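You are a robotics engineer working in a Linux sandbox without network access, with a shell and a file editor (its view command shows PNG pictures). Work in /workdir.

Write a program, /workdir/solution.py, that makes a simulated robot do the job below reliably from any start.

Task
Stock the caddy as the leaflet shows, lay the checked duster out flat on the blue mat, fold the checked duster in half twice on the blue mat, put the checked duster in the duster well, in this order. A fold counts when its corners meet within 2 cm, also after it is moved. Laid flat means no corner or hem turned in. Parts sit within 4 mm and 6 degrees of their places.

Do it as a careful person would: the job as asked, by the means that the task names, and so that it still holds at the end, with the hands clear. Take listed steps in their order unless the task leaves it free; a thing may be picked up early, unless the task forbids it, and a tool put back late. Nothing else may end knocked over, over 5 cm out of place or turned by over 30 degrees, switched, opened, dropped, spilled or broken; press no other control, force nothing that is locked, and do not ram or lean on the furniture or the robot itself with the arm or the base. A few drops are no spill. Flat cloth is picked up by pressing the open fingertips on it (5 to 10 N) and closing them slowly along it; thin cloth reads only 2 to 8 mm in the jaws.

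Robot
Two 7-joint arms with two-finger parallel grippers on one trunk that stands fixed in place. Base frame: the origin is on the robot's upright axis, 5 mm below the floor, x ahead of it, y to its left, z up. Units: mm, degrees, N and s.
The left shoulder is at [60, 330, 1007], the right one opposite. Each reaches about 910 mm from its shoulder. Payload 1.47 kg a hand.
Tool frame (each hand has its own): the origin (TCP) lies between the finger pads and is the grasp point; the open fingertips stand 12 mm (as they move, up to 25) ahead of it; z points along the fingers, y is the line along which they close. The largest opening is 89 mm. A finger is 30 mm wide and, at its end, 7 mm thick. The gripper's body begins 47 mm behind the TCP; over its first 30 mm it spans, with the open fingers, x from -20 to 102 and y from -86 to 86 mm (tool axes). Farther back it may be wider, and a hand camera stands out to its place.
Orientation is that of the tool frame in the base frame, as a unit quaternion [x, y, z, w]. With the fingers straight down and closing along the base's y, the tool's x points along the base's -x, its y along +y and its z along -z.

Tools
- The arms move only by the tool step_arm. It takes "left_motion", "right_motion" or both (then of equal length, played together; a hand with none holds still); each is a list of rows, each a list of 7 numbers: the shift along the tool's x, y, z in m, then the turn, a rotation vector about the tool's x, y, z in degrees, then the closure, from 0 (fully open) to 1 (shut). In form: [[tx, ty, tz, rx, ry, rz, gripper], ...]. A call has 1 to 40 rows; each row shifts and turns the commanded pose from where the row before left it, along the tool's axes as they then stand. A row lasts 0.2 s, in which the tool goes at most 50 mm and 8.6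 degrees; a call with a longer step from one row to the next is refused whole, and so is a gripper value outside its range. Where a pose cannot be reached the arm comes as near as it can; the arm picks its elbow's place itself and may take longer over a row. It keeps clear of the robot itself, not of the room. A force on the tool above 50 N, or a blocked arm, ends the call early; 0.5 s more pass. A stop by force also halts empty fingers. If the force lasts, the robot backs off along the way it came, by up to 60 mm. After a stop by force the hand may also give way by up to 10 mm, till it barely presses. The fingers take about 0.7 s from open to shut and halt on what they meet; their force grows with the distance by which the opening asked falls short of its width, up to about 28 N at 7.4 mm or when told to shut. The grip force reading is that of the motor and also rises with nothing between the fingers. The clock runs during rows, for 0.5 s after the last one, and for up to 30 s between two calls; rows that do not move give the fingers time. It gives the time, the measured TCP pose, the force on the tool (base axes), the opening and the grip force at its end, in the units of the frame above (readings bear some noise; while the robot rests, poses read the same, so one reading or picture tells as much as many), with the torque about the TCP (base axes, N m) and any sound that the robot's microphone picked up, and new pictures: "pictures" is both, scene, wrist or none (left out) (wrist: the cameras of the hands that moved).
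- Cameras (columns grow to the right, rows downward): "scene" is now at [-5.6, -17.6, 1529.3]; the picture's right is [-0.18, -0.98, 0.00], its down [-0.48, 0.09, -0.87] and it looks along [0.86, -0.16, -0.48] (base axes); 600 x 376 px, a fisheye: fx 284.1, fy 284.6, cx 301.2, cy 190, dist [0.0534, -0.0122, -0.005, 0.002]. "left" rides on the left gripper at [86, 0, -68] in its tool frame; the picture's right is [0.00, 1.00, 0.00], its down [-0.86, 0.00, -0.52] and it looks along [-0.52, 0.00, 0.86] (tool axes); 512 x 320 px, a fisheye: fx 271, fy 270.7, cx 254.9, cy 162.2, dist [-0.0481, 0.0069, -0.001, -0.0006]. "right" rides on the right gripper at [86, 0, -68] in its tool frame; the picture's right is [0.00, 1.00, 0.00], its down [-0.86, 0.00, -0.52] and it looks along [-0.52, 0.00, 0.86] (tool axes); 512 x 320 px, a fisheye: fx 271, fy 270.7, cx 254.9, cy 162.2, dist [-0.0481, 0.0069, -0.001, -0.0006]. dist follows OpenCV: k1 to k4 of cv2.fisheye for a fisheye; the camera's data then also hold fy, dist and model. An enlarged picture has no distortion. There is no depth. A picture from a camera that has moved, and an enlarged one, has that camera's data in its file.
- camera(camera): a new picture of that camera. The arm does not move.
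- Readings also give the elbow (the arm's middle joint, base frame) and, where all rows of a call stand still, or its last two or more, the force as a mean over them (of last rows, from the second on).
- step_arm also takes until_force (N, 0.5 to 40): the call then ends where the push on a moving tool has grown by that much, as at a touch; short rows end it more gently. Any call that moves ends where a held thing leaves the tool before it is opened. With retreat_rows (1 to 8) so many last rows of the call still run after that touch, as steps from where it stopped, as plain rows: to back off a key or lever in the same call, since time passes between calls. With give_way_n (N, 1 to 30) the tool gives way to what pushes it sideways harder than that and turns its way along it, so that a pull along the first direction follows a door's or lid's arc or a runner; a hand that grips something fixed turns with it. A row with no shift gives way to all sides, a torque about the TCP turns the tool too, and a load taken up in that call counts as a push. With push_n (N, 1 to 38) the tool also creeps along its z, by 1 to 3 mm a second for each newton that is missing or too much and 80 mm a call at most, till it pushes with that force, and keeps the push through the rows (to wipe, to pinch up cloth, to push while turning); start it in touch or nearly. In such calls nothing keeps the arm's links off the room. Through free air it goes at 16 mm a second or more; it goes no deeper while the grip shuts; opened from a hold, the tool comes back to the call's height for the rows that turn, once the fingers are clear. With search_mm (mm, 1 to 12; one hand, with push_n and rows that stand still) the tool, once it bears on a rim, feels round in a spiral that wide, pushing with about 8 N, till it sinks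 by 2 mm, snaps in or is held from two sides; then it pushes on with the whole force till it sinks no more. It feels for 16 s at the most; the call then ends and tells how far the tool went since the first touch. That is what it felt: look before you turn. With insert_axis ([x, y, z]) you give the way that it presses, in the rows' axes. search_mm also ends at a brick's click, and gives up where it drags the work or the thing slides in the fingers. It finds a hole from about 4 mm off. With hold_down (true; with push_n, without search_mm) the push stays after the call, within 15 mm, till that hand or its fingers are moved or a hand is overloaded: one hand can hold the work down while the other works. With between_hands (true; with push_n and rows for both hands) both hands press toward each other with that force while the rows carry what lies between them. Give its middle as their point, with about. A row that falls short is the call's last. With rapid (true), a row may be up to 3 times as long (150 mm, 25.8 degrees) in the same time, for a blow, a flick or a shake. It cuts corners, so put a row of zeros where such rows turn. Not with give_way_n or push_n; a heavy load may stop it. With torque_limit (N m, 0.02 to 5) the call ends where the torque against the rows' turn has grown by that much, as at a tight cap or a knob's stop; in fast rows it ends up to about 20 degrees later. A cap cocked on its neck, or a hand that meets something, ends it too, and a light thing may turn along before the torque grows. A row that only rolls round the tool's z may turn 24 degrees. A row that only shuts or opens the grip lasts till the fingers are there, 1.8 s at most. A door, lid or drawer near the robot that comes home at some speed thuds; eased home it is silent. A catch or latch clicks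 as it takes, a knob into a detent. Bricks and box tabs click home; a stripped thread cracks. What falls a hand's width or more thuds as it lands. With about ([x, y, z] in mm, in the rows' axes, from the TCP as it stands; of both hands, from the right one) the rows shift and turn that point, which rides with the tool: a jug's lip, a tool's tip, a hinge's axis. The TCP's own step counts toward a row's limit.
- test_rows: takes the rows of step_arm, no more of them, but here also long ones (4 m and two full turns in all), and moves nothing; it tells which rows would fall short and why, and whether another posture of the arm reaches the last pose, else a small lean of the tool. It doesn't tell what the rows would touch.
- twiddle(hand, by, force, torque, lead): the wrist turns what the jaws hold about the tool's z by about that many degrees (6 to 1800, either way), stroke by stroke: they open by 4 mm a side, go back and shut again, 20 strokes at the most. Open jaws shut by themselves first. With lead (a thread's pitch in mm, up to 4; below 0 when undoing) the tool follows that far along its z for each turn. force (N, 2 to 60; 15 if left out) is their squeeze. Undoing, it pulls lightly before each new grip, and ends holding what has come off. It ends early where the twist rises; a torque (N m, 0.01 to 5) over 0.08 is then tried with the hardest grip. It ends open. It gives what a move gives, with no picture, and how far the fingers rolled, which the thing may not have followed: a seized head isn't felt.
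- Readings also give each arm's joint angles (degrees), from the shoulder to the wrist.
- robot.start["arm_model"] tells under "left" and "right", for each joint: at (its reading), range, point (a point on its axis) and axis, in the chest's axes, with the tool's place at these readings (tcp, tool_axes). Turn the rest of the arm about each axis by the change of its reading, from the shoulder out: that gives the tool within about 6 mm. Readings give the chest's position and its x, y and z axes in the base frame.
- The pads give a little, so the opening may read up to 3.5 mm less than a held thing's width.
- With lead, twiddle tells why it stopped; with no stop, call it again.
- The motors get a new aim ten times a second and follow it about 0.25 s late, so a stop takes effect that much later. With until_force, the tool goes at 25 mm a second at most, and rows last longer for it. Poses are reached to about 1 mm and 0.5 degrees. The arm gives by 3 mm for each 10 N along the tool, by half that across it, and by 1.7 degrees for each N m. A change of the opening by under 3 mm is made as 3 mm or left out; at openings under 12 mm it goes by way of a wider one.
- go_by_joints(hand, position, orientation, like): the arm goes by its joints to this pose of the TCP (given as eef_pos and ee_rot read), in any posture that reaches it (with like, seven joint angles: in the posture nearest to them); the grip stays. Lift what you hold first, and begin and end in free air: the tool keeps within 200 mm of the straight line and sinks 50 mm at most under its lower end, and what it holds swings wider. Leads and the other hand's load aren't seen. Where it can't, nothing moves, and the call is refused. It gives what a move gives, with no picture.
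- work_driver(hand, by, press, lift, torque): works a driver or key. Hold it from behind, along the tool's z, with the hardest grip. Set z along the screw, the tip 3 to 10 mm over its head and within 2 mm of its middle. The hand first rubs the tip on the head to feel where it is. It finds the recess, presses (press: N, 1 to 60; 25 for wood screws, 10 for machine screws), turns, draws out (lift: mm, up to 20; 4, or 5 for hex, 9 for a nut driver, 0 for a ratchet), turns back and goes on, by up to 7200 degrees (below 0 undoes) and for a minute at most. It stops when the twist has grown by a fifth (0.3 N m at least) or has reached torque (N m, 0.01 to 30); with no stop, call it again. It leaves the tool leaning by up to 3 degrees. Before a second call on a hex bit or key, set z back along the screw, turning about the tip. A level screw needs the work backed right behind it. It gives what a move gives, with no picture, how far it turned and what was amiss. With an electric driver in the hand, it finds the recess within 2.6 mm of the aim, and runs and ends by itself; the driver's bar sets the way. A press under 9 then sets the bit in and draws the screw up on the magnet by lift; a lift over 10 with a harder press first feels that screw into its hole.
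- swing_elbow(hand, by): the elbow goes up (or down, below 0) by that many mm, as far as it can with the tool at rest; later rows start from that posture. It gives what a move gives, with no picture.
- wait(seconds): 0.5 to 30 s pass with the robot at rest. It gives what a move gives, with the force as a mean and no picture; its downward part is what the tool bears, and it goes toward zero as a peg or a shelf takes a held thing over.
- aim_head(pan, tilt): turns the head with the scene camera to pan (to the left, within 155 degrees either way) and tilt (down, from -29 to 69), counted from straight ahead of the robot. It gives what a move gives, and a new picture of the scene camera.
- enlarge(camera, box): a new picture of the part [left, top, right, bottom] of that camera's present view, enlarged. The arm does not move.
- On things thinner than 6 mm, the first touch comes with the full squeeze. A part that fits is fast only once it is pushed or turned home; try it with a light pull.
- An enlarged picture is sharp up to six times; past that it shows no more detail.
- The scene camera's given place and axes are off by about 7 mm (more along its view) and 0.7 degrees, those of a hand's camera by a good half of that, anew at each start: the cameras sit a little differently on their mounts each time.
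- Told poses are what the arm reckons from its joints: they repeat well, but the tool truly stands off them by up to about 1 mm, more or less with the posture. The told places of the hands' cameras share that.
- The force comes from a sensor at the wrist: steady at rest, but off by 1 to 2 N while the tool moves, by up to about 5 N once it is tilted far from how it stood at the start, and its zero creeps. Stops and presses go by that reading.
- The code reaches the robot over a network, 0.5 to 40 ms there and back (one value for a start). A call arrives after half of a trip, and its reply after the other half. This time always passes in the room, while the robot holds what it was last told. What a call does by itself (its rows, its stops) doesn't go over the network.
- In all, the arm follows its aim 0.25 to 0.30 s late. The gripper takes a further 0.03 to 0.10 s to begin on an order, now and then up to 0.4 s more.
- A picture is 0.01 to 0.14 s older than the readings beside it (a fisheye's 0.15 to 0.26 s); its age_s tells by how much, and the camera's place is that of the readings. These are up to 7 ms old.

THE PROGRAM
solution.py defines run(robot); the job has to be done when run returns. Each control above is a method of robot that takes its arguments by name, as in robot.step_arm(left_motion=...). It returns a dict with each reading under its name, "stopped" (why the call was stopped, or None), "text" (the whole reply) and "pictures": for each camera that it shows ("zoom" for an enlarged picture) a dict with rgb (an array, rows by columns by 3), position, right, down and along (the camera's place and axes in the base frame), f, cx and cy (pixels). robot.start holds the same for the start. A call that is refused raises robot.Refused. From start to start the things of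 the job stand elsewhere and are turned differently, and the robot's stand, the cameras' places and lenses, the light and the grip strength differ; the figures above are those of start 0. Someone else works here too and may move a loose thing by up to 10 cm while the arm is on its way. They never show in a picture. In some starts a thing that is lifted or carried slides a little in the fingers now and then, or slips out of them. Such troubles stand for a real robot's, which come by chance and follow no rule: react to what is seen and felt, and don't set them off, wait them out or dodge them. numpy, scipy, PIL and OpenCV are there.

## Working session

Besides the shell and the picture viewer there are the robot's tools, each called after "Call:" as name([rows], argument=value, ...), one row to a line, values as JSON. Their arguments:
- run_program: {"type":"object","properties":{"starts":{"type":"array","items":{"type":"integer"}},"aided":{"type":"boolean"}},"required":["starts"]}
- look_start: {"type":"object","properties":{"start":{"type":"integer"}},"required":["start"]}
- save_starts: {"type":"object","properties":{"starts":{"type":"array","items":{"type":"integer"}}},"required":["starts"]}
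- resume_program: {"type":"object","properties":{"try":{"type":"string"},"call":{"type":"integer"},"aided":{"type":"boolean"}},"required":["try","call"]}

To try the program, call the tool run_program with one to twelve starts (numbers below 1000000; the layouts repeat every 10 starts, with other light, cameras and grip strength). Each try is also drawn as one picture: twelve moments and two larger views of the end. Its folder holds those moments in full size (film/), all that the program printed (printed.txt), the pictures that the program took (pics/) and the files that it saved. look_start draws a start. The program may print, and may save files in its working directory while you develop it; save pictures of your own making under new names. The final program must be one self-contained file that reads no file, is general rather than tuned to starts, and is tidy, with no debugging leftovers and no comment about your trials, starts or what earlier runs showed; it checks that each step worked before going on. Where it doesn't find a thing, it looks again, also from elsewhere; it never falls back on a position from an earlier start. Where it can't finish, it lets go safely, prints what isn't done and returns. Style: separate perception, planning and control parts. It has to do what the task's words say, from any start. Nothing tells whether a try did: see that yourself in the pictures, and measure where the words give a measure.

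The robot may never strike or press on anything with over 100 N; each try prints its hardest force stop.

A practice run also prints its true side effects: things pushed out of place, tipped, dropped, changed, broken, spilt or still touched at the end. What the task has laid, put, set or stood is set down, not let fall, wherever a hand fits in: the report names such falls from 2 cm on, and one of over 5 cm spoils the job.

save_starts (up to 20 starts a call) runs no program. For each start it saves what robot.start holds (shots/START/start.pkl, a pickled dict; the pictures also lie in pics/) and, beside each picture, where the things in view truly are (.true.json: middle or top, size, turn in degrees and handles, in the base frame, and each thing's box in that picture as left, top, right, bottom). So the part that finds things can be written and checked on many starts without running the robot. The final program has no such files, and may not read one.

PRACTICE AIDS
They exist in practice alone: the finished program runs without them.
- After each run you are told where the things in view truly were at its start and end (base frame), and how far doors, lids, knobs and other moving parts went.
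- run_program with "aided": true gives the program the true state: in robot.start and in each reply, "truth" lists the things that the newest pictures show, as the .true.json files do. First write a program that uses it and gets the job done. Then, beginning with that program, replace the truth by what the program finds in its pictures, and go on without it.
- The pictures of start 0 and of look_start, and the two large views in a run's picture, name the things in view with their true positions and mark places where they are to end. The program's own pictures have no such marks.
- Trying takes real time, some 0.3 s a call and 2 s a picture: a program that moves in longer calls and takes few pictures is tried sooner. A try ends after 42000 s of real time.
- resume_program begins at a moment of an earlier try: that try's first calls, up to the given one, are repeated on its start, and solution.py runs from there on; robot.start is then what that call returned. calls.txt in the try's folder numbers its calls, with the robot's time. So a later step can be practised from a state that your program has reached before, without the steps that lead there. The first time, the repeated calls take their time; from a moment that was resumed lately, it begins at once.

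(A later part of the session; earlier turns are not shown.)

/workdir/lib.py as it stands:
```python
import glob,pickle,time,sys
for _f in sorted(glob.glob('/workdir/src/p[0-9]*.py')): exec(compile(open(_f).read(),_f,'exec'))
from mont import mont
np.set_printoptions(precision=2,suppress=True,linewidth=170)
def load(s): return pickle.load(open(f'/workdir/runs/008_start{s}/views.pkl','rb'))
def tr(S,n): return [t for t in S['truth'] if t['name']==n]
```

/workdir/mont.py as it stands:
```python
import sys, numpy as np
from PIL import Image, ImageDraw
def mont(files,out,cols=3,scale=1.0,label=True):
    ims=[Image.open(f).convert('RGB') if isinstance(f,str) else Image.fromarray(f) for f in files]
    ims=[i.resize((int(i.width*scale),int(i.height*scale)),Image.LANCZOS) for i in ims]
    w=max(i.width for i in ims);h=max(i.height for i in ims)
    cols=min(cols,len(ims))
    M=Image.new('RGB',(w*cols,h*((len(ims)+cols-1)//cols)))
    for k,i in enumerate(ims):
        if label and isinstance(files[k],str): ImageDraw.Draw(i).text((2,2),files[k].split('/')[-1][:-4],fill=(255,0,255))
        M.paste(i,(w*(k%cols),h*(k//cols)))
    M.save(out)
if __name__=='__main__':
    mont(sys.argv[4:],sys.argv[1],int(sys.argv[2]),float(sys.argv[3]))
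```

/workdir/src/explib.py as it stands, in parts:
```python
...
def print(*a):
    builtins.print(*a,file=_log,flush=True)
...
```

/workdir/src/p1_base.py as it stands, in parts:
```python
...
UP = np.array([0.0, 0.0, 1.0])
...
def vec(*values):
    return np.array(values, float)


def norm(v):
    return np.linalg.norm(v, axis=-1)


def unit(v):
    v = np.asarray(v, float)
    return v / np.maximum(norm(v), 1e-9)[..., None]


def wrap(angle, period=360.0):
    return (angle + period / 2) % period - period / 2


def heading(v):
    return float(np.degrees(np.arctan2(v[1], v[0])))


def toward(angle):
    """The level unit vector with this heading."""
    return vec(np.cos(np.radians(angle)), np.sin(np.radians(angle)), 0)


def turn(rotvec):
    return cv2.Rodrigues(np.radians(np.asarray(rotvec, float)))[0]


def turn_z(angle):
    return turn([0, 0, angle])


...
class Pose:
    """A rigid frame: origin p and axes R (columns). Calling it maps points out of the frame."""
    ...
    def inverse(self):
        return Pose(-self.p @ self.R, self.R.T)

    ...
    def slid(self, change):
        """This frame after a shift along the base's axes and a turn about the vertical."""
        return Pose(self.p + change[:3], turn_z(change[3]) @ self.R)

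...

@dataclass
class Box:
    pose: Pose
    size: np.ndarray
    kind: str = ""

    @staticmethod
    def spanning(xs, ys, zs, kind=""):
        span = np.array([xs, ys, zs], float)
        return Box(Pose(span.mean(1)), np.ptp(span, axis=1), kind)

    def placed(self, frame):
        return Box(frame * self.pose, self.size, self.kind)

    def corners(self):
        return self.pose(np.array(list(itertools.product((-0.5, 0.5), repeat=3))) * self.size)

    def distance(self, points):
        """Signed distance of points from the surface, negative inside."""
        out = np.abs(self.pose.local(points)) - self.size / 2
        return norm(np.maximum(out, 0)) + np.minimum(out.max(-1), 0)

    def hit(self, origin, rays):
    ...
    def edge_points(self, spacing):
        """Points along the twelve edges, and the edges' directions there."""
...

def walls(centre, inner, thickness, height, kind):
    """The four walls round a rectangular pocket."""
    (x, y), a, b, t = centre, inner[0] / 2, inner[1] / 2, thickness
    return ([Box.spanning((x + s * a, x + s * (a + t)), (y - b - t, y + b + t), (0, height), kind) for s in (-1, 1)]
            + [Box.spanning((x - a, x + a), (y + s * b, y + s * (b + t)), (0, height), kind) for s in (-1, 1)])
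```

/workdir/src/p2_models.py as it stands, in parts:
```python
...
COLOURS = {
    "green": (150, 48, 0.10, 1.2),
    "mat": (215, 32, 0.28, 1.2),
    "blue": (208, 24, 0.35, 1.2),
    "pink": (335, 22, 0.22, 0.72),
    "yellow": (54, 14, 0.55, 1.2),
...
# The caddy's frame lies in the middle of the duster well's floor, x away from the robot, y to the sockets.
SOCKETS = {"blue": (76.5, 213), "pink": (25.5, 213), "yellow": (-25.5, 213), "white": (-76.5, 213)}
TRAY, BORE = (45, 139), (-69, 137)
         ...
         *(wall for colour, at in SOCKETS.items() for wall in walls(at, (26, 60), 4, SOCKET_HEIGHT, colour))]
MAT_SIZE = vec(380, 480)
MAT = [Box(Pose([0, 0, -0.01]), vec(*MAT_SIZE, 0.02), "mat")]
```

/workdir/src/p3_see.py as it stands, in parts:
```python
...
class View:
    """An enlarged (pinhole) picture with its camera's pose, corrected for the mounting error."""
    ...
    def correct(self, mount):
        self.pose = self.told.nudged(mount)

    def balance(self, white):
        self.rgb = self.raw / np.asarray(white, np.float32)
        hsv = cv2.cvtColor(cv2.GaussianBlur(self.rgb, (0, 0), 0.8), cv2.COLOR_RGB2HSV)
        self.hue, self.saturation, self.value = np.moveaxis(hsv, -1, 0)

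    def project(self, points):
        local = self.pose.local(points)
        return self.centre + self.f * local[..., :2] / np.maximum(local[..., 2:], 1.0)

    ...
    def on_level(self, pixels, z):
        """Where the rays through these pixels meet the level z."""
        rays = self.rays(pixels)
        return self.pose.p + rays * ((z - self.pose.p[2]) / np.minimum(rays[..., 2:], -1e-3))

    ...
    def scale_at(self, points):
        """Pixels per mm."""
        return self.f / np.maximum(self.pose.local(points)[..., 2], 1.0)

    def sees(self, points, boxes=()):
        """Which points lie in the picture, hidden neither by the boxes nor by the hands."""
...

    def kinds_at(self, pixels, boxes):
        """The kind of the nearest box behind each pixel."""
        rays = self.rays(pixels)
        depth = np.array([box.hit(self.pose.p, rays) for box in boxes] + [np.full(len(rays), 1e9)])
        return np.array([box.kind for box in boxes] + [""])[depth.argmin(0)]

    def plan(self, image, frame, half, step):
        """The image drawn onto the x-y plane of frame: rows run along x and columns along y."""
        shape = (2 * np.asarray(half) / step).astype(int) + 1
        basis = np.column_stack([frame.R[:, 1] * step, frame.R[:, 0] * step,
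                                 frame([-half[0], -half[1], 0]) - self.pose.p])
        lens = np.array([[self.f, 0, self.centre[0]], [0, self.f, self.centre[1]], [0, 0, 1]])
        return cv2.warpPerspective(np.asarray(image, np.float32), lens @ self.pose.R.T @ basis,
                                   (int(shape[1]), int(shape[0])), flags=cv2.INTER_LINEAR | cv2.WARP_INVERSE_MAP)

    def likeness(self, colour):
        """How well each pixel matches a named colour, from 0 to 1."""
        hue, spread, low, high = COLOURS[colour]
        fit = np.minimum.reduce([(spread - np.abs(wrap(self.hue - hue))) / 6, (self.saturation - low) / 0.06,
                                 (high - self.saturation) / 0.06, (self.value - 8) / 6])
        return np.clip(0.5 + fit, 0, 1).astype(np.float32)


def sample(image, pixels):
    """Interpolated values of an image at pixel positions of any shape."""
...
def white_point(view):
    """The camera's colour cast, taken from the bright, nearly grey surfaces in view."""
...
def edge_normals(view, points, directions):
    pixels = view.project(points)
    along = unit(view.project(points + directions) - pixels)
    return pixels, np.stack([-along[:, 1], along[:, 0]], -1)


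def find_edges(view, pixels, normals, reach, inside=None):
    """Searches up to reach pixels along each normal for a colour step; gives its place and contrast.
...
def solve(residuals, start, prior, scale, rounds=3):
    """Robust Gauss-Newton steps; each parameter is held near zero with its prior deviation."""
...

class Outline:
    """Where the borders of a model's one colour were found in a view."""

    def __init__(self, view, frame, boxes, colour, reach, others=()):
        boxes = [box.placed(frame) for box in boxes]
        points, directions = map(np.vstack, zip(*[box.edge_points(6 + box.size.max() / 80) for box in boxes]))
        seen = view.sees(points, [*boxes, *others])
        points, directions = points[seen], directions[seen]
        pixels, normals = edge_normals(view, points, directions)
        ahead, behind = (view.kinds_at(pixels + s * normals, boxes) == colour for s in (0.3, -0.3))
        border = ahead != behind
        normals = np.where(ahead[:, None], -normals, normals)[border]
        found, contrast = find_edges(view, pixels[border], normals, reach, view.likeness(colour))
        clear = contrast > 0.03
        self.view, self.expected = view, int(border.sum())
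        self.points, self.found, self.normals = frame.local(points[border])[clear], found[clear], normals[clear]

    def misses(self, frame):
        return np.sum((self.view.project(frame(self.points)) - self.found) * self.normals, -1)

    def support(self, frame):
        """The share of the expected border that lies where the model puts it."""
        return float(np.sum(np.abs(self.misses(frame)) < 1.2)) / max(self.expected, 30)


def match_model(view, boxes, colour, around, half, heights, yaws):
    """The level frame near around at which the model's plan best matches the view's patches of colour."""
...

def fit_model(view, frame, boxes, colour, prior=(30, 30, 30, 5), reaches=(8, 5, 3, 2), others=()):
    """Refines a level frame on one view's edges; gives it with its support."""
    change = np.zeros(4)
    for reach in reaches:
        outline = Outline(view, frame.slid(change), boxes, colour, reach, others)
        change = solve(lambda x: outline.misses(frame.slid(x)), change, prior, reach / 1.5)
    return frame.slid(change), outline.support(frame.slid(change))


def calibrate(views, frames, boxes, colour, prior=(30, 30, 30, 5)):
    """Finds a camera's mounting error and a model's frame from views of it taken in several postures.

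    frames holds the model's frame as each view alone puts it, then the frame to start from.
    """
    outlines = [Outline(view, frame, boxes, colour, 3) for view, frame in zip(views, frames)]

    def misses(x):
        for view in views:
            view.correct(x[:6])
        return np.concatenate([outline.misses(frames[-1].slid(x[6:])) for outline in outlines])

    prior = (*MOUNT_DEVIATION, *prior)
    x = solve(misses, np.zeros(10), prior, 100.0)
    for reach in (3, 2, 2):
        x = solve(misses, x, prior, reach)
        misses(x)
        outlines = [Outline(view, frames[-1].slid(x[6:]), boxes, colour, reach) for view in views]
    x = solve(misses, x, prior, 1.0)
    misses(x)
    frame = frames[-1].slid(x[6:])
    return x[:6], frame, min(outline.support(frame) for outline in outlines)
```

```bash
cd /workdir; python3 - <<'EOF'
s=open('src/p2_models.py').read()
a=s.index('SOCKETS ='); b=s.index('MAT_SIZE')
s=s[:a]+'''SOCKETS = {"blue": (76, 214.5), "pink": (24, 214.5), "yellow": (-28, 214.5), "white": (-80, 214.5)}
TRAY, BORE = (43, 138), (-68, 137)
WELL_SIZE, WELL_HEIGHT, SOCKET_HEIGHT, TRAY_HEIGHT, BORE_HEIGHT = 212, 29.6, 23.3, 12, 30
BOARD_LEVEL, TABLE_LEVEL = -5, -16
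CADDY = [Box.spanning((-111, 111), (-111, 253), (BOARD_LEVEL, 0), "green"),
         Box(Pose([*BORE, BORE_HEIGHT / 2]), vec(35.5, 35.5, BORE_HEIGHT), "green"),
         *walls((0, 0), (WELL_SIZE, WELL_SIZE), 5, WELL_HEIGHT, "green"),
         *walls(TRAY, (112, 38), 3.5, TRAY_HEIGHT, "green"),
         *(wall for colour, at in SOCKETS.items() for wall in walls(at, (26.2, 60.2), 3.6, SOCKET_HEIGHT, colour))]
'''+s[b:]
open('src/p2_models.py','w').write(s)
EOF
cat > tmp/v.py <<'EOF'
import sys; sys.path.insert(0,'/workdir')
from lib import *
R=pickle.load(open('tmp/cal2.pkl','rb'))
s=0;S=load(s); ims=[]
for p in (S['left'][0],S['left'][1]):
    v=View(p,R[s][0],R[s][3]); f=Pose(R[s][1],R[s][2])
    o=Outline(v,f,CADDY,'green',5)
    for k,img in enumerate((v.raw,np.dstack([v.likeness('green')*255]*3))):
        im=cv2.resize(img,None,fx=2,fy=2,interpolation=cv2.INTER_CUBIC).clip(0,255).astype(np.uint8)
        for u,w,m in zip(v.project(f(o.points)),o.found,o.misses(f)):
            cv2.circle(im,tuple(np.round((w+.5)*2-.5).astype(int)),1,(255,0,0) if abs(m)>1 else (0,255,255),-1)
        u=(v.project(f([0,170,10]))*2).astype(int).clip(280,1024-280); ims.append(im[u[1]-280:u[1]+280,u[0]-240:u[0]+240])
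mont(ims,'tmp/a.png',4)
EOF
python3 tmp/v.py
```

```text
(no output)
```

View /workdir/tmp/a.png

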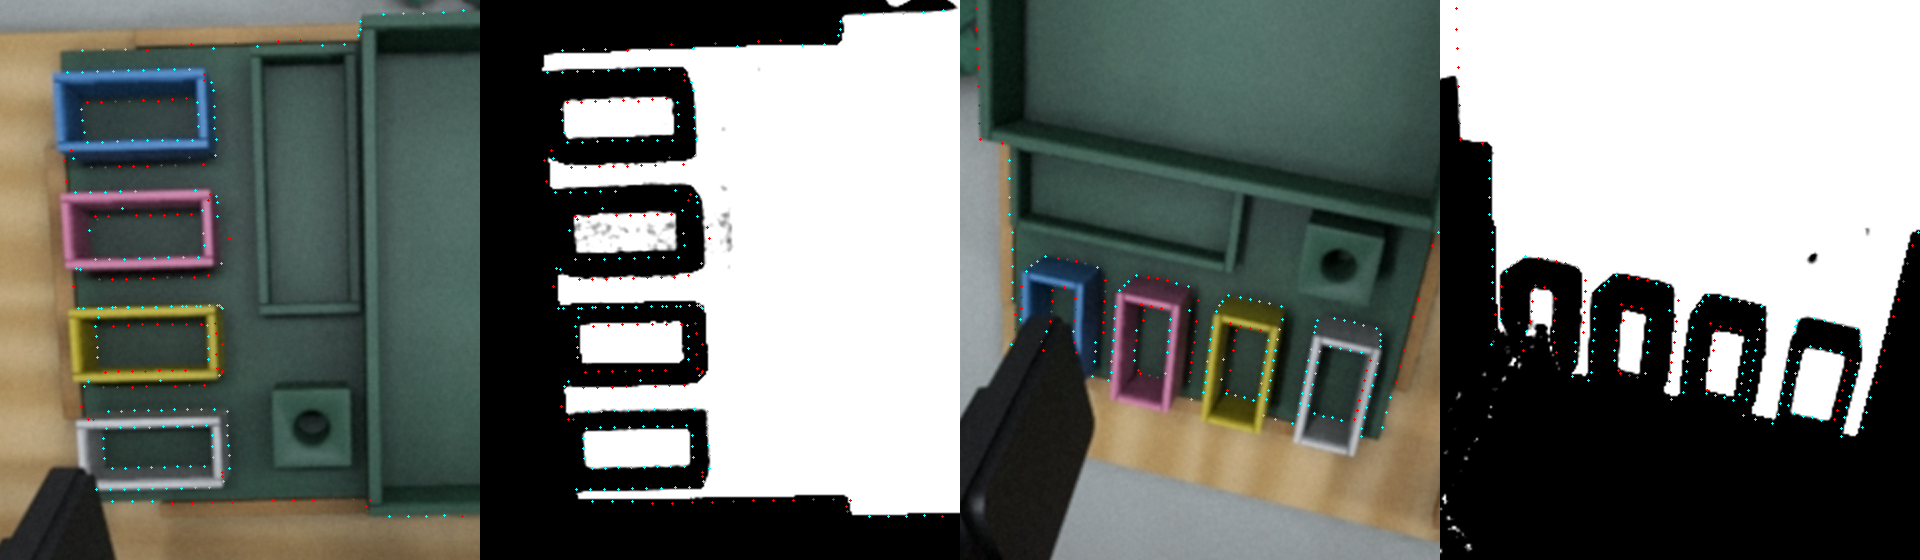

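```bash
cd /workdir; python3 - <<'EOF'
s=open('src/p3_see.py').read()
a=s.index('    def kinds_at'); b=s.index('    def plan(')
s=s[:a]+s[b:]
a=s.index('class Outline'); b=s.index('    def misses(self')
s=s[:a]+'''class Outline:
    """Where the rims of a model were found in a view."""

    def __init__(self, view, frame, rims, reach, others=()):
        parts, self.expected = [], 0
        for rim in rims:
            points, outward = rim.points()
            seen = view.sees(frame(points), others)
            points, outward = points[seen], outward[seen]
            pixels, normals = edge_normals(view, frame(points), np.cross(outward, UP) @ frame.R.T)
            normals *= np.sign(np.sum(normals * (view.project(frame(points + outward)) - pixels), -1))[:, None]
            inside = np.log(view.value + 10) if rim.mark == "bright" else view.likeness(rim.mark)
            found, contrast = find_edges(view, pixels, normals * rim.sign, reach, inside)
            parts.append([part[contrast > 0.025] for part in (points, found, normals)])
            self.expected += len(points)
        self.view = view
        self.points, self.found, self.normals = map(np.vstack, zip(*parts))

'''+s[b:]
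s=s.replace("def fit_model(view, frame, boxes, colour, ","def fit_model(view, frame, rims, ").replace("def calibrate(views, frames, boxes, colour, ","def calibrate(views, frames, rims, ").replace("boxes, colour, reach","rims, reach").replace("boxes, colour, 3)","rims, 3)")
s=s.replace('''        hue, spread, low, high = COLOURS[colour]
        fit = np.minimum.reduce([(spread - np.abs(wrap(self.hue - hue))) / 6, (self.saturation - low) / 0.06,
                                 (high - self.saturation) / 0.06, (self.value - 8) / 6])
        return np.clip(0.5 + fit, 0, 1).astype(np.float32)
''','''        if colour not in self.likenesses:
            hue, spread, low, high = COLOURS[colour]
            fit = np.minimum.reduce([(spread - np.abs(wrap(self.hue - hue))) / 6, (self.saturation - low) / 0.06,
                                     (high - self.saturation) / 0.06, (self.value - 8) / 6])
            self.likenesses[colour] = np.clip(0.5 + fit, 0, 1).astype(np.float32)
        return self.likenesses[colour]
''').replace("np.moveaxis(hsv, -1, 0)\n","cv2.split(hsv)\n        self.likenesses = {}\n")
open('src/p3_see.py','w').write(s)
s=open('src/p1_base.py').read()
s=s.replace('''def walls(''','''@dataclass
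class Rim:
    """A level rectangle that shows as an edge: its inside (sign 1) or outside (-1) has the mark."""
    centre: tuple
    size: tuple
    mark: str
    sign: int = 1

    def points(self):
        """Points along the four sides, and the outward directions there."""
        points, outward = [], []
        for axis, side in itertools.product((0, 1), (-1, 1)):
            length = self.size[1 - axis]
            row = np.zeros((int(1.5 * np.sqrt(length)), 3))
            row[:, axis] = side * self.size[axis] / 2
            row[:, 1 - axis] = np.linspace(-1, 1, len(row)) * (length / 2 - 5)
            points.append(row + self.centre)
            outward.append(np.tile(side * np.eye(3)[axis], (len(row), 1)))
        return np.vstack(points), np.vstack(outward)


def walls(''')
open('src/p1_base.py','w').write(s)
s=open('src/p2_models.py').read()
s=s.replace('MAT_SIZE =','''CADDY_RIMS = [Rim((0, 0, WELL_HEIGHT), (222, 222), "green"), Rim((*BORE, BORE_HEIGHT), (35.5, 35.5), "bright"),
              *(Rim((*at, SOCKET_HEIGHT), size, "bright", sign) for at in SOCKETS.values()
                for size, sign in (((33.4, 67.4), 1), ((26.2, 60.2), -1)))]
MAT_SIZE =''')+'MAT_RIMS = [Rim((0, 0, 0), MAT_SIZE, "mat")]\n'
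s=s.replace('"mat")]\n\nMAT_RIMS','"mat")]\nMAT_RIMS')
open('src/p2_models.py','w').write(s)
EOF
cat > tmp/m3.py <<'EOF'
import sys; sys.path.insert(0,'/workdir')
from lib import *
q=vec(-2,52,214.5,26.2,60.2,3.6,23.3,222,29.6,-68,137,35.5,29.6,42,138,119,45,12)
def model(q):
    sx0,pitch,sy,sa,sb,st,sh,wi,wh,bx,by,bs,bh,tx,ty,ta,tb,th=q
    return [Rim((0,0,wh),(wi,wi),'green'),Rim((bx,by,bh),(bs,bs),'bright'),Rim((tx,ty,th),(ta,tb),'bright'),Rim((tx,ty,th),(ta-2*st,tb-2*st),'bright',-1),
      *(Rim((sx0+(k-1.5)*pitch,sy,sh),sz,'bright',sg) for k in range(4) for sz,sg in (((sa+2*st,sb+2*st),1),((sa,sb),-1)))]
R=pickle.load(open('tmp/cal2.pkl','rb')); N=len(q)
D=[]
for s in range(10):
    S=load(s); w=tr(S,'duster well')[0]
    D.append(dict(vs=[View(p,white=R[s][3]) for p in S['left']],f=Pose(w['top'],turn_z(w['yaw']+90)),x=np.r_[R[s][0],R[s][1]-w['top'],heading(R[s][2][:,0])-90-w['yaw']]))
def pts(rim,L): return np.array(rim.centre)+L*[*rim.size,0]
for it,reach in enumerate((4,3,3,2,2)):
    M=model(q)
    for d in D:
        for v in d['vs']: v.correct(d['x'][:6])
        d['o']=[]
        for v in d['vs']:
            O=[Outline(v,d['f'].slid(d['x'][6:]),[r],reach) for r in M]
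            d['o'].append(([(o.points-r.centre)/[*r.size,1] for o,r in zip(O,M)],np.vstack([o.found for o in O]),np.vstack([o.normals for o in O])))
    def res1(d,x,M):
        f=d['f'].slid(x[6:]); out=[]
        for v,(L,fo,n) in zip(d['vs'],d['o']):
            v.correct(x[:6]); out.append(((v.project(f(np.vstack([pts(r,l) for r,l in zip(M,L)])))-fo)*n).sum(1))
        return np.concatenate(out)
    def res(X):
        M=model(q+X[:N]); return np.concatenate([res1(d,X[N+10*k:N+10+10*k],M) for k,d in enumerate(D)])
    X=solve(res,np.r_[np.zeros(N),np.concatenate([d['x'] for d in D])],[2]*N+[5,5,5,.6,.6,.6,.5,.5,.5,.3]*10,reach,2)
    r=res(X); q=q+X[:N]
    for k,d in enumerate(D): d['x']=X[N+10*k:N+10+10*k]
    print(reach,np.median(abs(r)).round(2),q)
for d in D: print(d['x'])
pickle.dump([(d['x'][:6],d['f'].slid(d['x'][6:]).p,d['f'].slid(d['x'][6:]).R,R[s][3]) for s,d in enumerate(D)],open('tmp/cal3.pkl','wb'))
EOF
python3 tmp/m3.py
```

```text
4 0.32 [ -1.89  52.43 215.98  26.26  60.54   3.83  22.39 224.02  28.7  -68.47 138.08  35.72  28.97  43.44 138.36 118.19  47.59  11.64]
3 0.33 [ -1.87  52.45 216.02  26.22  60.49   3.89  22.4  224.07  28.74 -68.48 138.11  35.74  28.98  43.75 138.19 118.44  48.17  11.01]
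3 0.34 [ -1.87  52.46 216.04  26.21  60.48   3.9   22.4  224.09  28.75 -68.49 138.12  35.74  28.98  43.79 138.16 118.49  48.29  10.88]
2 0.31 [ -1.91  52.37 215.7   26.2   60.39   3.87  22.48 223.73  28.81 -68.42 137.91  35.68  29.01  43.69 138.01 118.3   48.05  11.12]
2 0.31 [ -1.94  52.37 215.65  26.2   60.39   3.86  22.51 223.68  28.83 -68.42 137.89  35.67  29.01  43.66 138.   118.29  47.98  11.21]
[-4.52  0.66 -9.19 -0.5   0.27 -0.78  2.3   1.25  0.2   1.21]
[-2.04 -1.79 -1.16 -0.69  0.42 -0.43  1.52  0.27  0.77  0.48]
[ 0.6   0.54  7.65 -0.27 -0.23 -0.2   1.52 -0.69 -1.01  0.05]
[-4.56 -0.25 -1.3  -0.16  0.69 -1.6   0.41 -1.24  2.55  0.45]
[-2.72 -2.14 -9.37  0.17  0.04 -0.99  1.47 -1.43  0.58  1.  ]
[-0.89  0.19  2.26 -0.01  0.65 -0.18  0.91 -1.29 -1.39 -0.24]
[-3.6  -4.44 -4.41 -0.23 -0.01 -0.99  3.4  -0.46 -0.26  0.93]
[-2.8  -0.57  0.92 -0.11 -0.18 -0.43  0.26 -0.59 -0.71  0.76]
[-1.61  2.63  0.18 -0.42  0.11 -0.3   2.83 -0.68 -1.91  0.06]
[-0.53 -1.85  1.05 -0.18 -0.17  0.29  0.69 -0.01  1.18  0.53]
```

```bash
cd /workdir; cat >> src/p2_models.py <<'EOF'
# The board under the caddy, with the chalk holder's stand and the cleats that the cartons come between.
BOARD = Box.spanning((-218, 122), (-179, 321), (TABLE_LEVEL, BOARD_LEVEL))
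STAND = Box.spanning((-37, -1), (-173, -137), (BOARD_LEVEL, 19))
CLEATS = [Box(Pose([x, y, -1]), vec(7, 34, 8)) for x in (-189, -156) for y in (14, 102, 190, 278)]


@dataclass
class Part:
    """A box-shaped part. Its frame lies in its middle with z up; mark is its dark label or felt."""
    name: str
    colour: str
    size: np.ndarray
    place: tuple
    mouth: float
    mark: Box = None
    rounding: float = 0.0
    seat_turns = (0, 180)

    def box(self, pose):
        return Box(pose, self.size)

    def seat(self, caddy, yaw=0):
        return caddy * Pose([*self.place, self.size[2] / 2], turn_z(yaw))

    def contour(self, pose, eye):
        """Points and directions of the edges that face the eye."""
        box = Box(pose, self.size - self.rounding)
        points, directions = box.edge_points(4)
        seen = box.hit(eye, unit(points - eye)) > norm(points - eye) - 0.3
        return points[seen], directions[seen]

    def skin(self, pose, eye):
        """Points on the faces that turn to the eye, in the part's frame, weighted by their apparent area."""
        points, weights = [], []
        for axis, side in itertools.product(range(3), (-1, 1)):
            spans = [np.linspace(3 - s / 2, s / 2 - 3, int(s / 4)) for s in self.size]
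            spans[axis] = [side * self.size[axis] / 2]
            face = np.array(list(itertools.product(*spans)))
            points.append(face)
            weights.append(side * unit(pose.local(eye) - face)[:, axis])
        points, weights = np.vstack(points), np.concatenate(weights)
        return points[weights > 0.12], weights[weights > 0.12]

    def lookalikes(self, pose):
        """The poses in which the part fills the same space."""
        turns = Rotation.create_group("O").as_matrix().round()
        return [pose * Pose(R=R) for R in turns if np.allclose(np.abs(R) @ self.size, self.size)]


class Rod(Part):
    """The chalk holder: a round red body with a white stick of chalk at its upper end."""
    seat_turns = tuple(range(0, 360, 15))
    profile = ((-52, 27, 38, 38.1, 52), (8, 8, 6.2, 4.9, 4.9))

    def contour(self, pose, eye):
        axis = pose.R[:, 2]
        side = unit(np.cross(axis, pose.p - eye))
        away = np.cross(side, axis) * np.sign(axis @ (eye - pose.p))
        heights = np.r_[np.arange(-48, 36, 4.0), 43, 46, 49]
        radii = np.interp(heights, *self.profile)
        points = [pose.p + np.outer(heights, axis) + s * np.outer(radii, side) for s in (-1, 1)]
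        directions = [np.tile(axis, (2 * len(heights), 1))]
        arc = np.radians(np.linspace(-55, 55, 7))
        for height, radius in ((51.5, 4.6), (-51.5, -7.7)):
            points.append(pose.p + height * axis + radius * (np.outer(np.cos(arc), away) + np.outer(np.sin(arc), side)))
            directions.append(np.outer(np.cos(arc), side) - np.outer(np.sin(arc), away))
        return np.vstack(points), np.vstack(directions)

    def skin(self, pose, eye):
        facing = heading(pose.local(eye))
        points = [8 * toward(facing + a) + z * UP for a in (-35, 0, 35) for z in range(-48, 30, 4)]
        return np.array(points), np.ones(len(points))

    def lookalikes(self, pose):
        return [pose]


CARTON_LABEL = Box.spanning((-13, 13), (-23, 23), (12, 35))
# In the order of the leaflet's steps; within a step the farther place comes first.
PARTS = [*(Part(f"{colour} carton", colour, vec(24, 58, 85), at, SOCKET_HEIGHT, CARTON_LABEL)
           for colour, at in SOCKETS.items()),
         Part("board rubber", "wood", vec(110, 36, 36), TRAY, TRAY_HEIGHT,
              Box.spanning((-56, 56), (-19, 19), (-19, -7)), rounding=1.0),
         Rod("chalk holder", "red", vec(16, 16, 104), BORE, BORE_HEIGHT)]

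MAX_OPENING = 89.0


def fingertip_lead(opening):
    """How far the fingertips stand ahead of the TCP."""
    return float(np.interp(opening, (0, 25, 45, 70, 89), (25, 24.5, 22.5, 18, 12)))


def hand_boxes(opening):
    """A hand's shape in its tool frame: the two fingers first, the camera last."""
    tip, gap = fingertip_lead(opening), opening / 2
    boxes = [Box.spanning((-15, 15), (s * gap, s * (gap + 11)), (tip - 38, tip)) for s in (-1, 1)]
    for s in (-1, 1):
        boxes += [Box.spanning((-14, 14), (s * (gap - 2), s * (gap + 19)), (tip - 50, tip - 38)),
                  Box.spanning((-12, 12), (s * (gap - 10), s * (gap + 33)), (tip - 64, tip - 50)),
                  Box.spanning((-8, 8), (0, s * (gap + 44)), (tip - 95, tip - 64))]
    return boxes + [Box.spanning((-23, 23), (-50, 50), (-90, -45)), Box.spanning((-38, 38), (-48, 48), (-250, -90)),
                    Box.spanning((-56, -30), (-18, 18), (-117, -75)), Box.spanning((66, 107), (-18, 18), (-97, -57))]
EOF
cat > src/p4_parts.py <<'EOF'

# ======================================================================================
# Perception: the parts
# ======================================================================================

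def fit_part(part, views, pose_of, prior, others, reaches):
    """Fits pose_of(x) to the edges in the views, searching within each of reaches (mm) in turn."""
    x = np.zeros(len(prior))
    for reach in reaches:
        pose, marks = pose_of(x), []
        for view in views:
            points, directions = part.contour(pose, view.pose.p)
            seen = view.sees(points, others)
            pixels, normals = edge_normals(view, points[seen], directions[seen])
            scale = view.scale_at(pose.p)
            found, contrast = find_edges(view, pixels, normals, max(2.0, reach * scale))
            clear = contrast > 0.015
            marks.append((view, pose.local(points[seen][clear]), found[clear], normals[clear] / np.sqrt(scale)))

        def misses(y):
            moved = pose_of(y)
            return np.concatenate([np.sum((v.project(moved(p)) - f) * n, -1) for v, p, f, n in marks])

        x = solve(misses, x, prior, max(1.2, reach), rounds=2)
    return pose_of(x)


def colour_match(part, view, pose, others):
    """How much of the part's skin shows its colour, and how much darker its mark is (None if hidden)."""
    local, weights = part.skin(pose, view.pose.p)
    weights = weights * view.sees(pose(local), others)
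    pixels = view.project(pose(local))
    marked = part.mark.distance(local) < 0 if part.mark else np.zeros(len(local), bool)
    if weights[~marked].sum() < 8:
        return 0.0, None
    fill = np.average(sample(view.likeness(part.colour), pixels), weights=weights * ~marked)
    if weights[marked].sum() < 4:
        return fill, None
    value = sample(view.value, pixels)
    return fill, 1 - np.percentile(value[marked & (weights > 0)], 40) / (np.median(value[~marked & (weights > 0)]) + 1)


def edge_match(part, view, pose, others):
    """The share of the part's visible edges that the picture shows."""
    points, directions = part.contour(pose, view.pose.p)
    seen = view.sees(points, others)
    pixels, normals = edge_normals(view, points[seen], directions[seen])
    slack = max(1.2, (0.7 + part.rounding / 2) * view.scale_at(pose.p))
    found, contrast = find_edges(view, pixels, normals, 2 * slack)
    shown = np.clip(contrast / 0.015 - 0.7, 0, 1) * (norm(found - pixels) < slack)
    return shown.sum() / max(len(pixels), 0.35 * len(points))


def judge_part(part, views, pose, others, like=None):
    """Picks the way up that the part's mark shows, and scores the pose from 0 to 1."""
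    def looks(option):
        matches = [colour_match(part, view, option, others) for view in views]
        darker = [d for _, d in matches if d is not None]
        return np.mean([f for f, _ in matches]) * (np.interp(np.mean(darker), (0.1, 0.6), (0.5, 1)) if darker else 0.9)

    def preference(option):
        if like is None:
            return 0.06 * option.R[2, 2]
        return 0.1 * option.R[:, 2] @ like.R[:, 2] + 0.01 * option.R[:, 0] @ like.R[:, 0]

    colour, pose = max(((looks(o), o) for o in part.lookalikes(pose)), key=lambda c: c[0] + preference(c[1]))
    return colour * np.mean([edge_match(part, view, pose, others) for view in views]), pose


def find_rectangles(view, colour, centre, half, size, count):
    """The likeliest level rectangles of this size and colour in the plane through centre, with their scores."""
    step, found = 2.0, []
    rows, columns = np.round(np.asarray(size) / step).astype(int)
    smooth = cv2.GaussianBlur(view.rgb, (0, 0), max(0.8, 0.8 * float(view.scale_at(centre))))
    picture = np.dstack([np.log(smooth + 15), view.likeness(colour)])
    for yaw in range(0, 180, 6):
        frame = Pose(centre, turn_z(yaw))
        plan = view.plan(picture, frame, (half, half), step)
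        across, along = (norm(cv2.Sobel(plan[..., :3], cv2.CV_32F, *order)) for order in ((0, 1), (1, 0)))
        ends = cv2.blur(np.clip(2 * (across - along), 0, 1), (columns - 2, 1)) + 0.08
        sides = cv2.blur(np.clip(2 * (along - across), 0, 1), (1, rows - 2)) + 0.08
        score = (np.roll(ends, rows // 2, 0) * np.roll(ends, rows // 2 - rows, 0) * np.roll(sides, columns // 2, 1)
                 * np.roll(sides, columns // 2 - columns, 1) * cv2.blur(plan[..., 3], (columns - 2, rows - 2)) ** 3)
        for _ in range(count):
            _, top, _, (column, row) = cv2.minMaxLoc(score)
            found.append((top ** 0.25, frame * Pose([row * step - half, column * step - half, 0])))
            cv2.circle(score, (column, row), 6, 0, -1)
    kept = []
    for score, frame in sorted(found, key=lambda f: -f[0]):
        if len(kept) < count and score > 0.25 and all(norm(frame.p - other.p) > 10 for _, other in kept):
            kept.append((score, frame))
    return kept


def box_guesses(part, view, caddy, centre, half):
    """Poses in which a box-shaped part might rest near centre, found by its top face."""
    guesses = []
    for up in {size: axis for axis, size in enumerate(part.size)}.values():
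        R = np.roll(np.eye(3), 2 - up, axis=0)
        size = R @ part.size
        for level in (TABLE_LEVEL, BOARD_LEVEL):
            top = vec(centre[0], centre[1], caddy.p[2] + level + size[2])
            for score, frame in find_rectangles(view, part.colour, top, half, size[:2], 3):
                guesses.append((score, frame * Pose([0, 0, -size[2] / 2], R)))
    return [pose for _, pose in sorted(guesses, key=lambda g: -g[0])[:8]]


def rod_guesses(part, view, caddy):
    """Poses in which the holder might stand or lie, found by the ends of the red patches."""
    count, labels, stats, _ = cv2.connectedComponentsWithStats((view.likeness(part.colour) > 0.5).astype(np.uint8))
    guesses = []
    for label in sorted(range(1, count), key=lambda k: -stats[k, cv2.CC_STAT_AREA])[:8]:
        pixels = np.argwhere(labels == label)[:, ::-1].astype(float)
        middle = pixels.mean(0)
        if not 120 < len(pixels) / view.scale_at(view.on_level(middle, caddy.p[2] + 30)) ** 2 < 4000:
            continue
        way = np.linalg.svd(pixels - middle, full_matrices=False)[2][0]
        ends = middle + np.outer(np.percentile((pixels - middle) @ way, (1, 99)), way)
        for (tip, butt), level in itertools.product((ends, ends[::-1]), (TABLE_LEVEL, BOARD_LEVEL)):
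            z = caddy.p[2] + level
            guesses.append(Pose(view.on_level(tip, z + 90) - 38 * UP))
            neck, axis = view.on_level(tip, z + 8), unit(view.on_level(tip, z + 8) - view.on_level(butt, z + 8))
            guesses.append(Pose(neck - 38 * axis, np.column_stack([UP, np.cross(axis, UP), axis])))
    return guesses


def follow_part(part, views, pose, others):
    """Refines a pose that is already near the truth; gives its score and the pose."""
    fitted = fit_part(part, views, pose.nudged, (2, 2, 2, 1, 1, 1), others, (4, 2.5, 1.5, 1))
    return judge_part(part, views, fitted, others, like=pose)


def search_part(part, view, caddy, centre, half, others):
    """Looks for a part in any resting pose within half of centre; gives the best score and pose."""
    rod = isinstance(part, Rod)
    results = [(0.0, None)]
    for guess in rod_guesses(part, view, caddy) if rod else box_guesses(part, view, caddy, centre, half):
        longest = guess.R[:, part.size.argmax()]
        standing = abs(longest[2]) > 0.9
        for tilt in (0,) if standing else (0, -12, 12):
            start = Pose(guess.p, turn(tilt * np.cross(longest, UP)) @ guess.R)
            give = 2.0 if tilt else 0.3
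            pose = fit_part(part, [view], lambda x: Pose(start.p + x[:3], turn(x[3:]) @ start.R),
                            (5, 5, 0.5, give, give, 5), others, (5, 3, 2, 1))
            score, pose = judge_part(part, [view], pose, others)
            results.append((score - 0.012 * abs(gap_below(part, pose, caddy)) - 0.02 * bool(tilt), pose))
    return max(results, key=lambda r: r[0])


def gap_below(part, pose, caddy):
    """How far the part would hover above the table, the board or the caddy's floor."""
    points = caddy.local(part.box(pose).edge_points(5)[0])
    ground = np.full(len(points), float(TABLE_LEVEL))
    for box in (BOARD, CADDY[0]):
        over = np.all(np.abs(box.pose.local(points))[:, :2] < box.size[:2] / 2, -1)
        ground[over] = box.pose.p[2] + box.size[2] / 2
    return float((points[:, 2] - ground).min())


def held_part(part, view, tool, hold, others):
    """Where a part sits in the jaws (in the tool's frame), which may differ from hold by a slip along the pads."""
    results = []
    for slip in itertools.product((0, -7, 7), (0, 8), (0, -9, 9)):
        def pose_of(x):
            return tool * Pose(x[:3] + [slip[0], 0, slip[1]], turn(x[3:] + [0, slip[2], 0])) * hold

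        pose = fit_part(part, [view], pose_of, (3, 0.3, 3, 0.2, 2, 0.2), others, (4, 2.5, 1.5, 1, 0.7))
        results.append((edge_match(part, view, pose, others) * colour_match(part, view, pose, others)[0], pose))
        if results[-1][0] > 0.75:
            break
    score, pose = max(results, key=lambda r: r[0])
    return score, tool.inverse() * pose

EOF
cat > tmp/p.py <<'EOF'
import sys; sys.path.insert(0,'/workdir')
from lib import *
ims=[]
for s in range(10):
    S=load(s); t=time.time(); w=tr(S,'duster well')[0]; caddy=Pose(w['top'],turn_z(w['yaw']+90)); m=tr(S,'blue mat')[0]; mat=Pose(m['top'],turn_z(m['yaw']+90))
    vs=[View(p) for p in S['tiles']]; wh=white_point(vs[1]); [v.balance(wh) for v in vs]
    v=vs[1]
    f=match_model(v,CADDY,'green',Pose([700,200,755]),(300,500),(0,),range(-15,16,2))
    f,sup=fit_model(v,f,CADDY_RIMS,prior=(30,30,3,5))
    P=np.vstack([b.corners() for b in CADDY]); u=v.project(f(P))
    def r(x): v.correct(x); return (v.project(caddy(P))-u).ravel()
    x=solve(r,np.zeros(6),(7,7,10,.7,.7,.7),1000); [q.correct(x) for q in vs]
    others=[b.placed(caddy) for b in CADDY+[STAND]+CLEATS]
    out=f'{s} {sup:.2f} '
    for part in PARTS:
        res=[search_part(part,v,caddy,v.on_level([300,300],caddy.p[2]+40),280,others) for v in vs]
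        sc,pose=max(res,key=lambda r:r[0])
        T=min([t for t in S['truth'] if 'tilt' in t],key=lambda t:norm(pose.p-t['centre']))
        out+=f"| {part.name[:5]} {sc:.2f} ({max([0]+[a for a,b in res if b is not None and norm(b.p-pose.p)>30]):.2f}) e{norm(pose.p-T['centre']):.1f} t{np.degrees(np.arccos(pose.R[2,2])):.0f}/{T['tilt']} "
    print(out,round(time.time()-t))
EOF
python3 tmp/p.py
```

```text
0 0.43 | blue  0.89 (0.18) e13.4 t1/0 | pink  0.85 (0.12) e18.5 t1/0 | yello 0.90 (0.33) e12.4 t1/0 | white 0.88 (0.31) e15.3 t1/0 | board 0.98 (0.54) e8.0 t0/0 | chalk 0.75 (0.72) e66.7 t90/0  24
1 0.99 | blue  0.89 (0.22) e0.8 t0/0 | pink  0.65 (0.17) e1.1 t0/0 | yello 0.96 (0.46) e1.8 t0/0 | white 0.83 (0.40) e0.7 t0/0 | board 0.95 (0.67) e1.2 t0/0 | chalk 0.80 (0.00) e64.4 t90/0  24
2 0.97 | blue  0.89 (0.27) e0.7 t0/0 | pink  0.97 (0.09) e3.0 t0/0 | yello 0.95 (0.23) e0.9 t0/0 | white 0.93 (0.19) e1.6 t0/0 | board 0.63 (0.38) e3.1 t0/10 | chalk 0.77 (0.08) e67.2 t90/0  24
3 0.96 | blue  0.93 (0.16) e0.4 t0/0 | pink  0.84 (0.07) e1.9 t0/0 | yello 0.97 (0.17) e0.5 t0/0 | white 0.85 (0.32) e1.7 t0/0 | board 0.96 (0.35) e1.2 t0/0 | chalk 0.77 (0.00) e67.1 t90/0  24
4 0.45 | blue  0.36 (0.14) e21.1 t0/0 | pink  0.87 (0.09) e20.2 t0/0 | yello 0.94 (0.23) e20.3 t0/0 | white 0.73 (0.32) e19.8 t0/0 | board 0.74 (0.38) e21.8 t0/11 | chalk 0.56 (0.10) e51.7 t90/0  24
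5 0.69 | blue  0.90 (0.19) e4.9 t0/0 | pink  0.90 (0.06) e3.5 t0/0 | yello 0.92 (0.29) e6.3 t0/0 | white 0.90 (0.29) e4.0 t0/0 | board 0.83 (0.34) e7.1 t3/0 | chalk 0.72 (0.16) e62.3 t90/0  24
6 0.57 | blue  0.95 (0.30) e4.8 t0/0 | pink  0.86 (0.09) e8.0 t0/0 | yello 0.92 (0.31) e3.1 t1/0 | white 0.95 (0.46) e6.3 t0/0 | board 0.82 (0.32) e12.2 t0/0 | chalk 0.76 (0.00) e64.7 t90/0  24
7 0.47 | blue  0.90 (0.17) e18.7 t0/0 | pink  0.88 (0.06) e21.2 t0/0 | yello 0.88 (0.14) e17.6 t0/0 | white 0.84 (0.24) e19.7 t0/0 | board 0.62 (0.37) e21.1 t0/11 | chalk 0.62 (0.14) e71.1 t90/0  24
8 1.00 | blue  0.91 (0.31) e1.0 t0/0 | pink  0.86 (0.09) e2.0 t0/0 | yello 0.93 (0.35) e1.9 t92/90 | white 0.89 (0.30) e1.8 t0/0 | board 0.92 (0.32) e0.8 t0/0 | chalk 0.80 (0.26) e65.3 t90/0  26
9 0.90 | blue  0.94 (0.20) e2.5 t0/0 | pink  0.23 (0.04) e30.4 t90/90 | yello 0.98 (0.43) e2.1 t0/0 | white 0.92 (0.39) e3.4 t0/0 | board 0.42 (0.28) e36.6 t96/0 | chalk 0.77 (0.30) e66.1 t90/0  24
```

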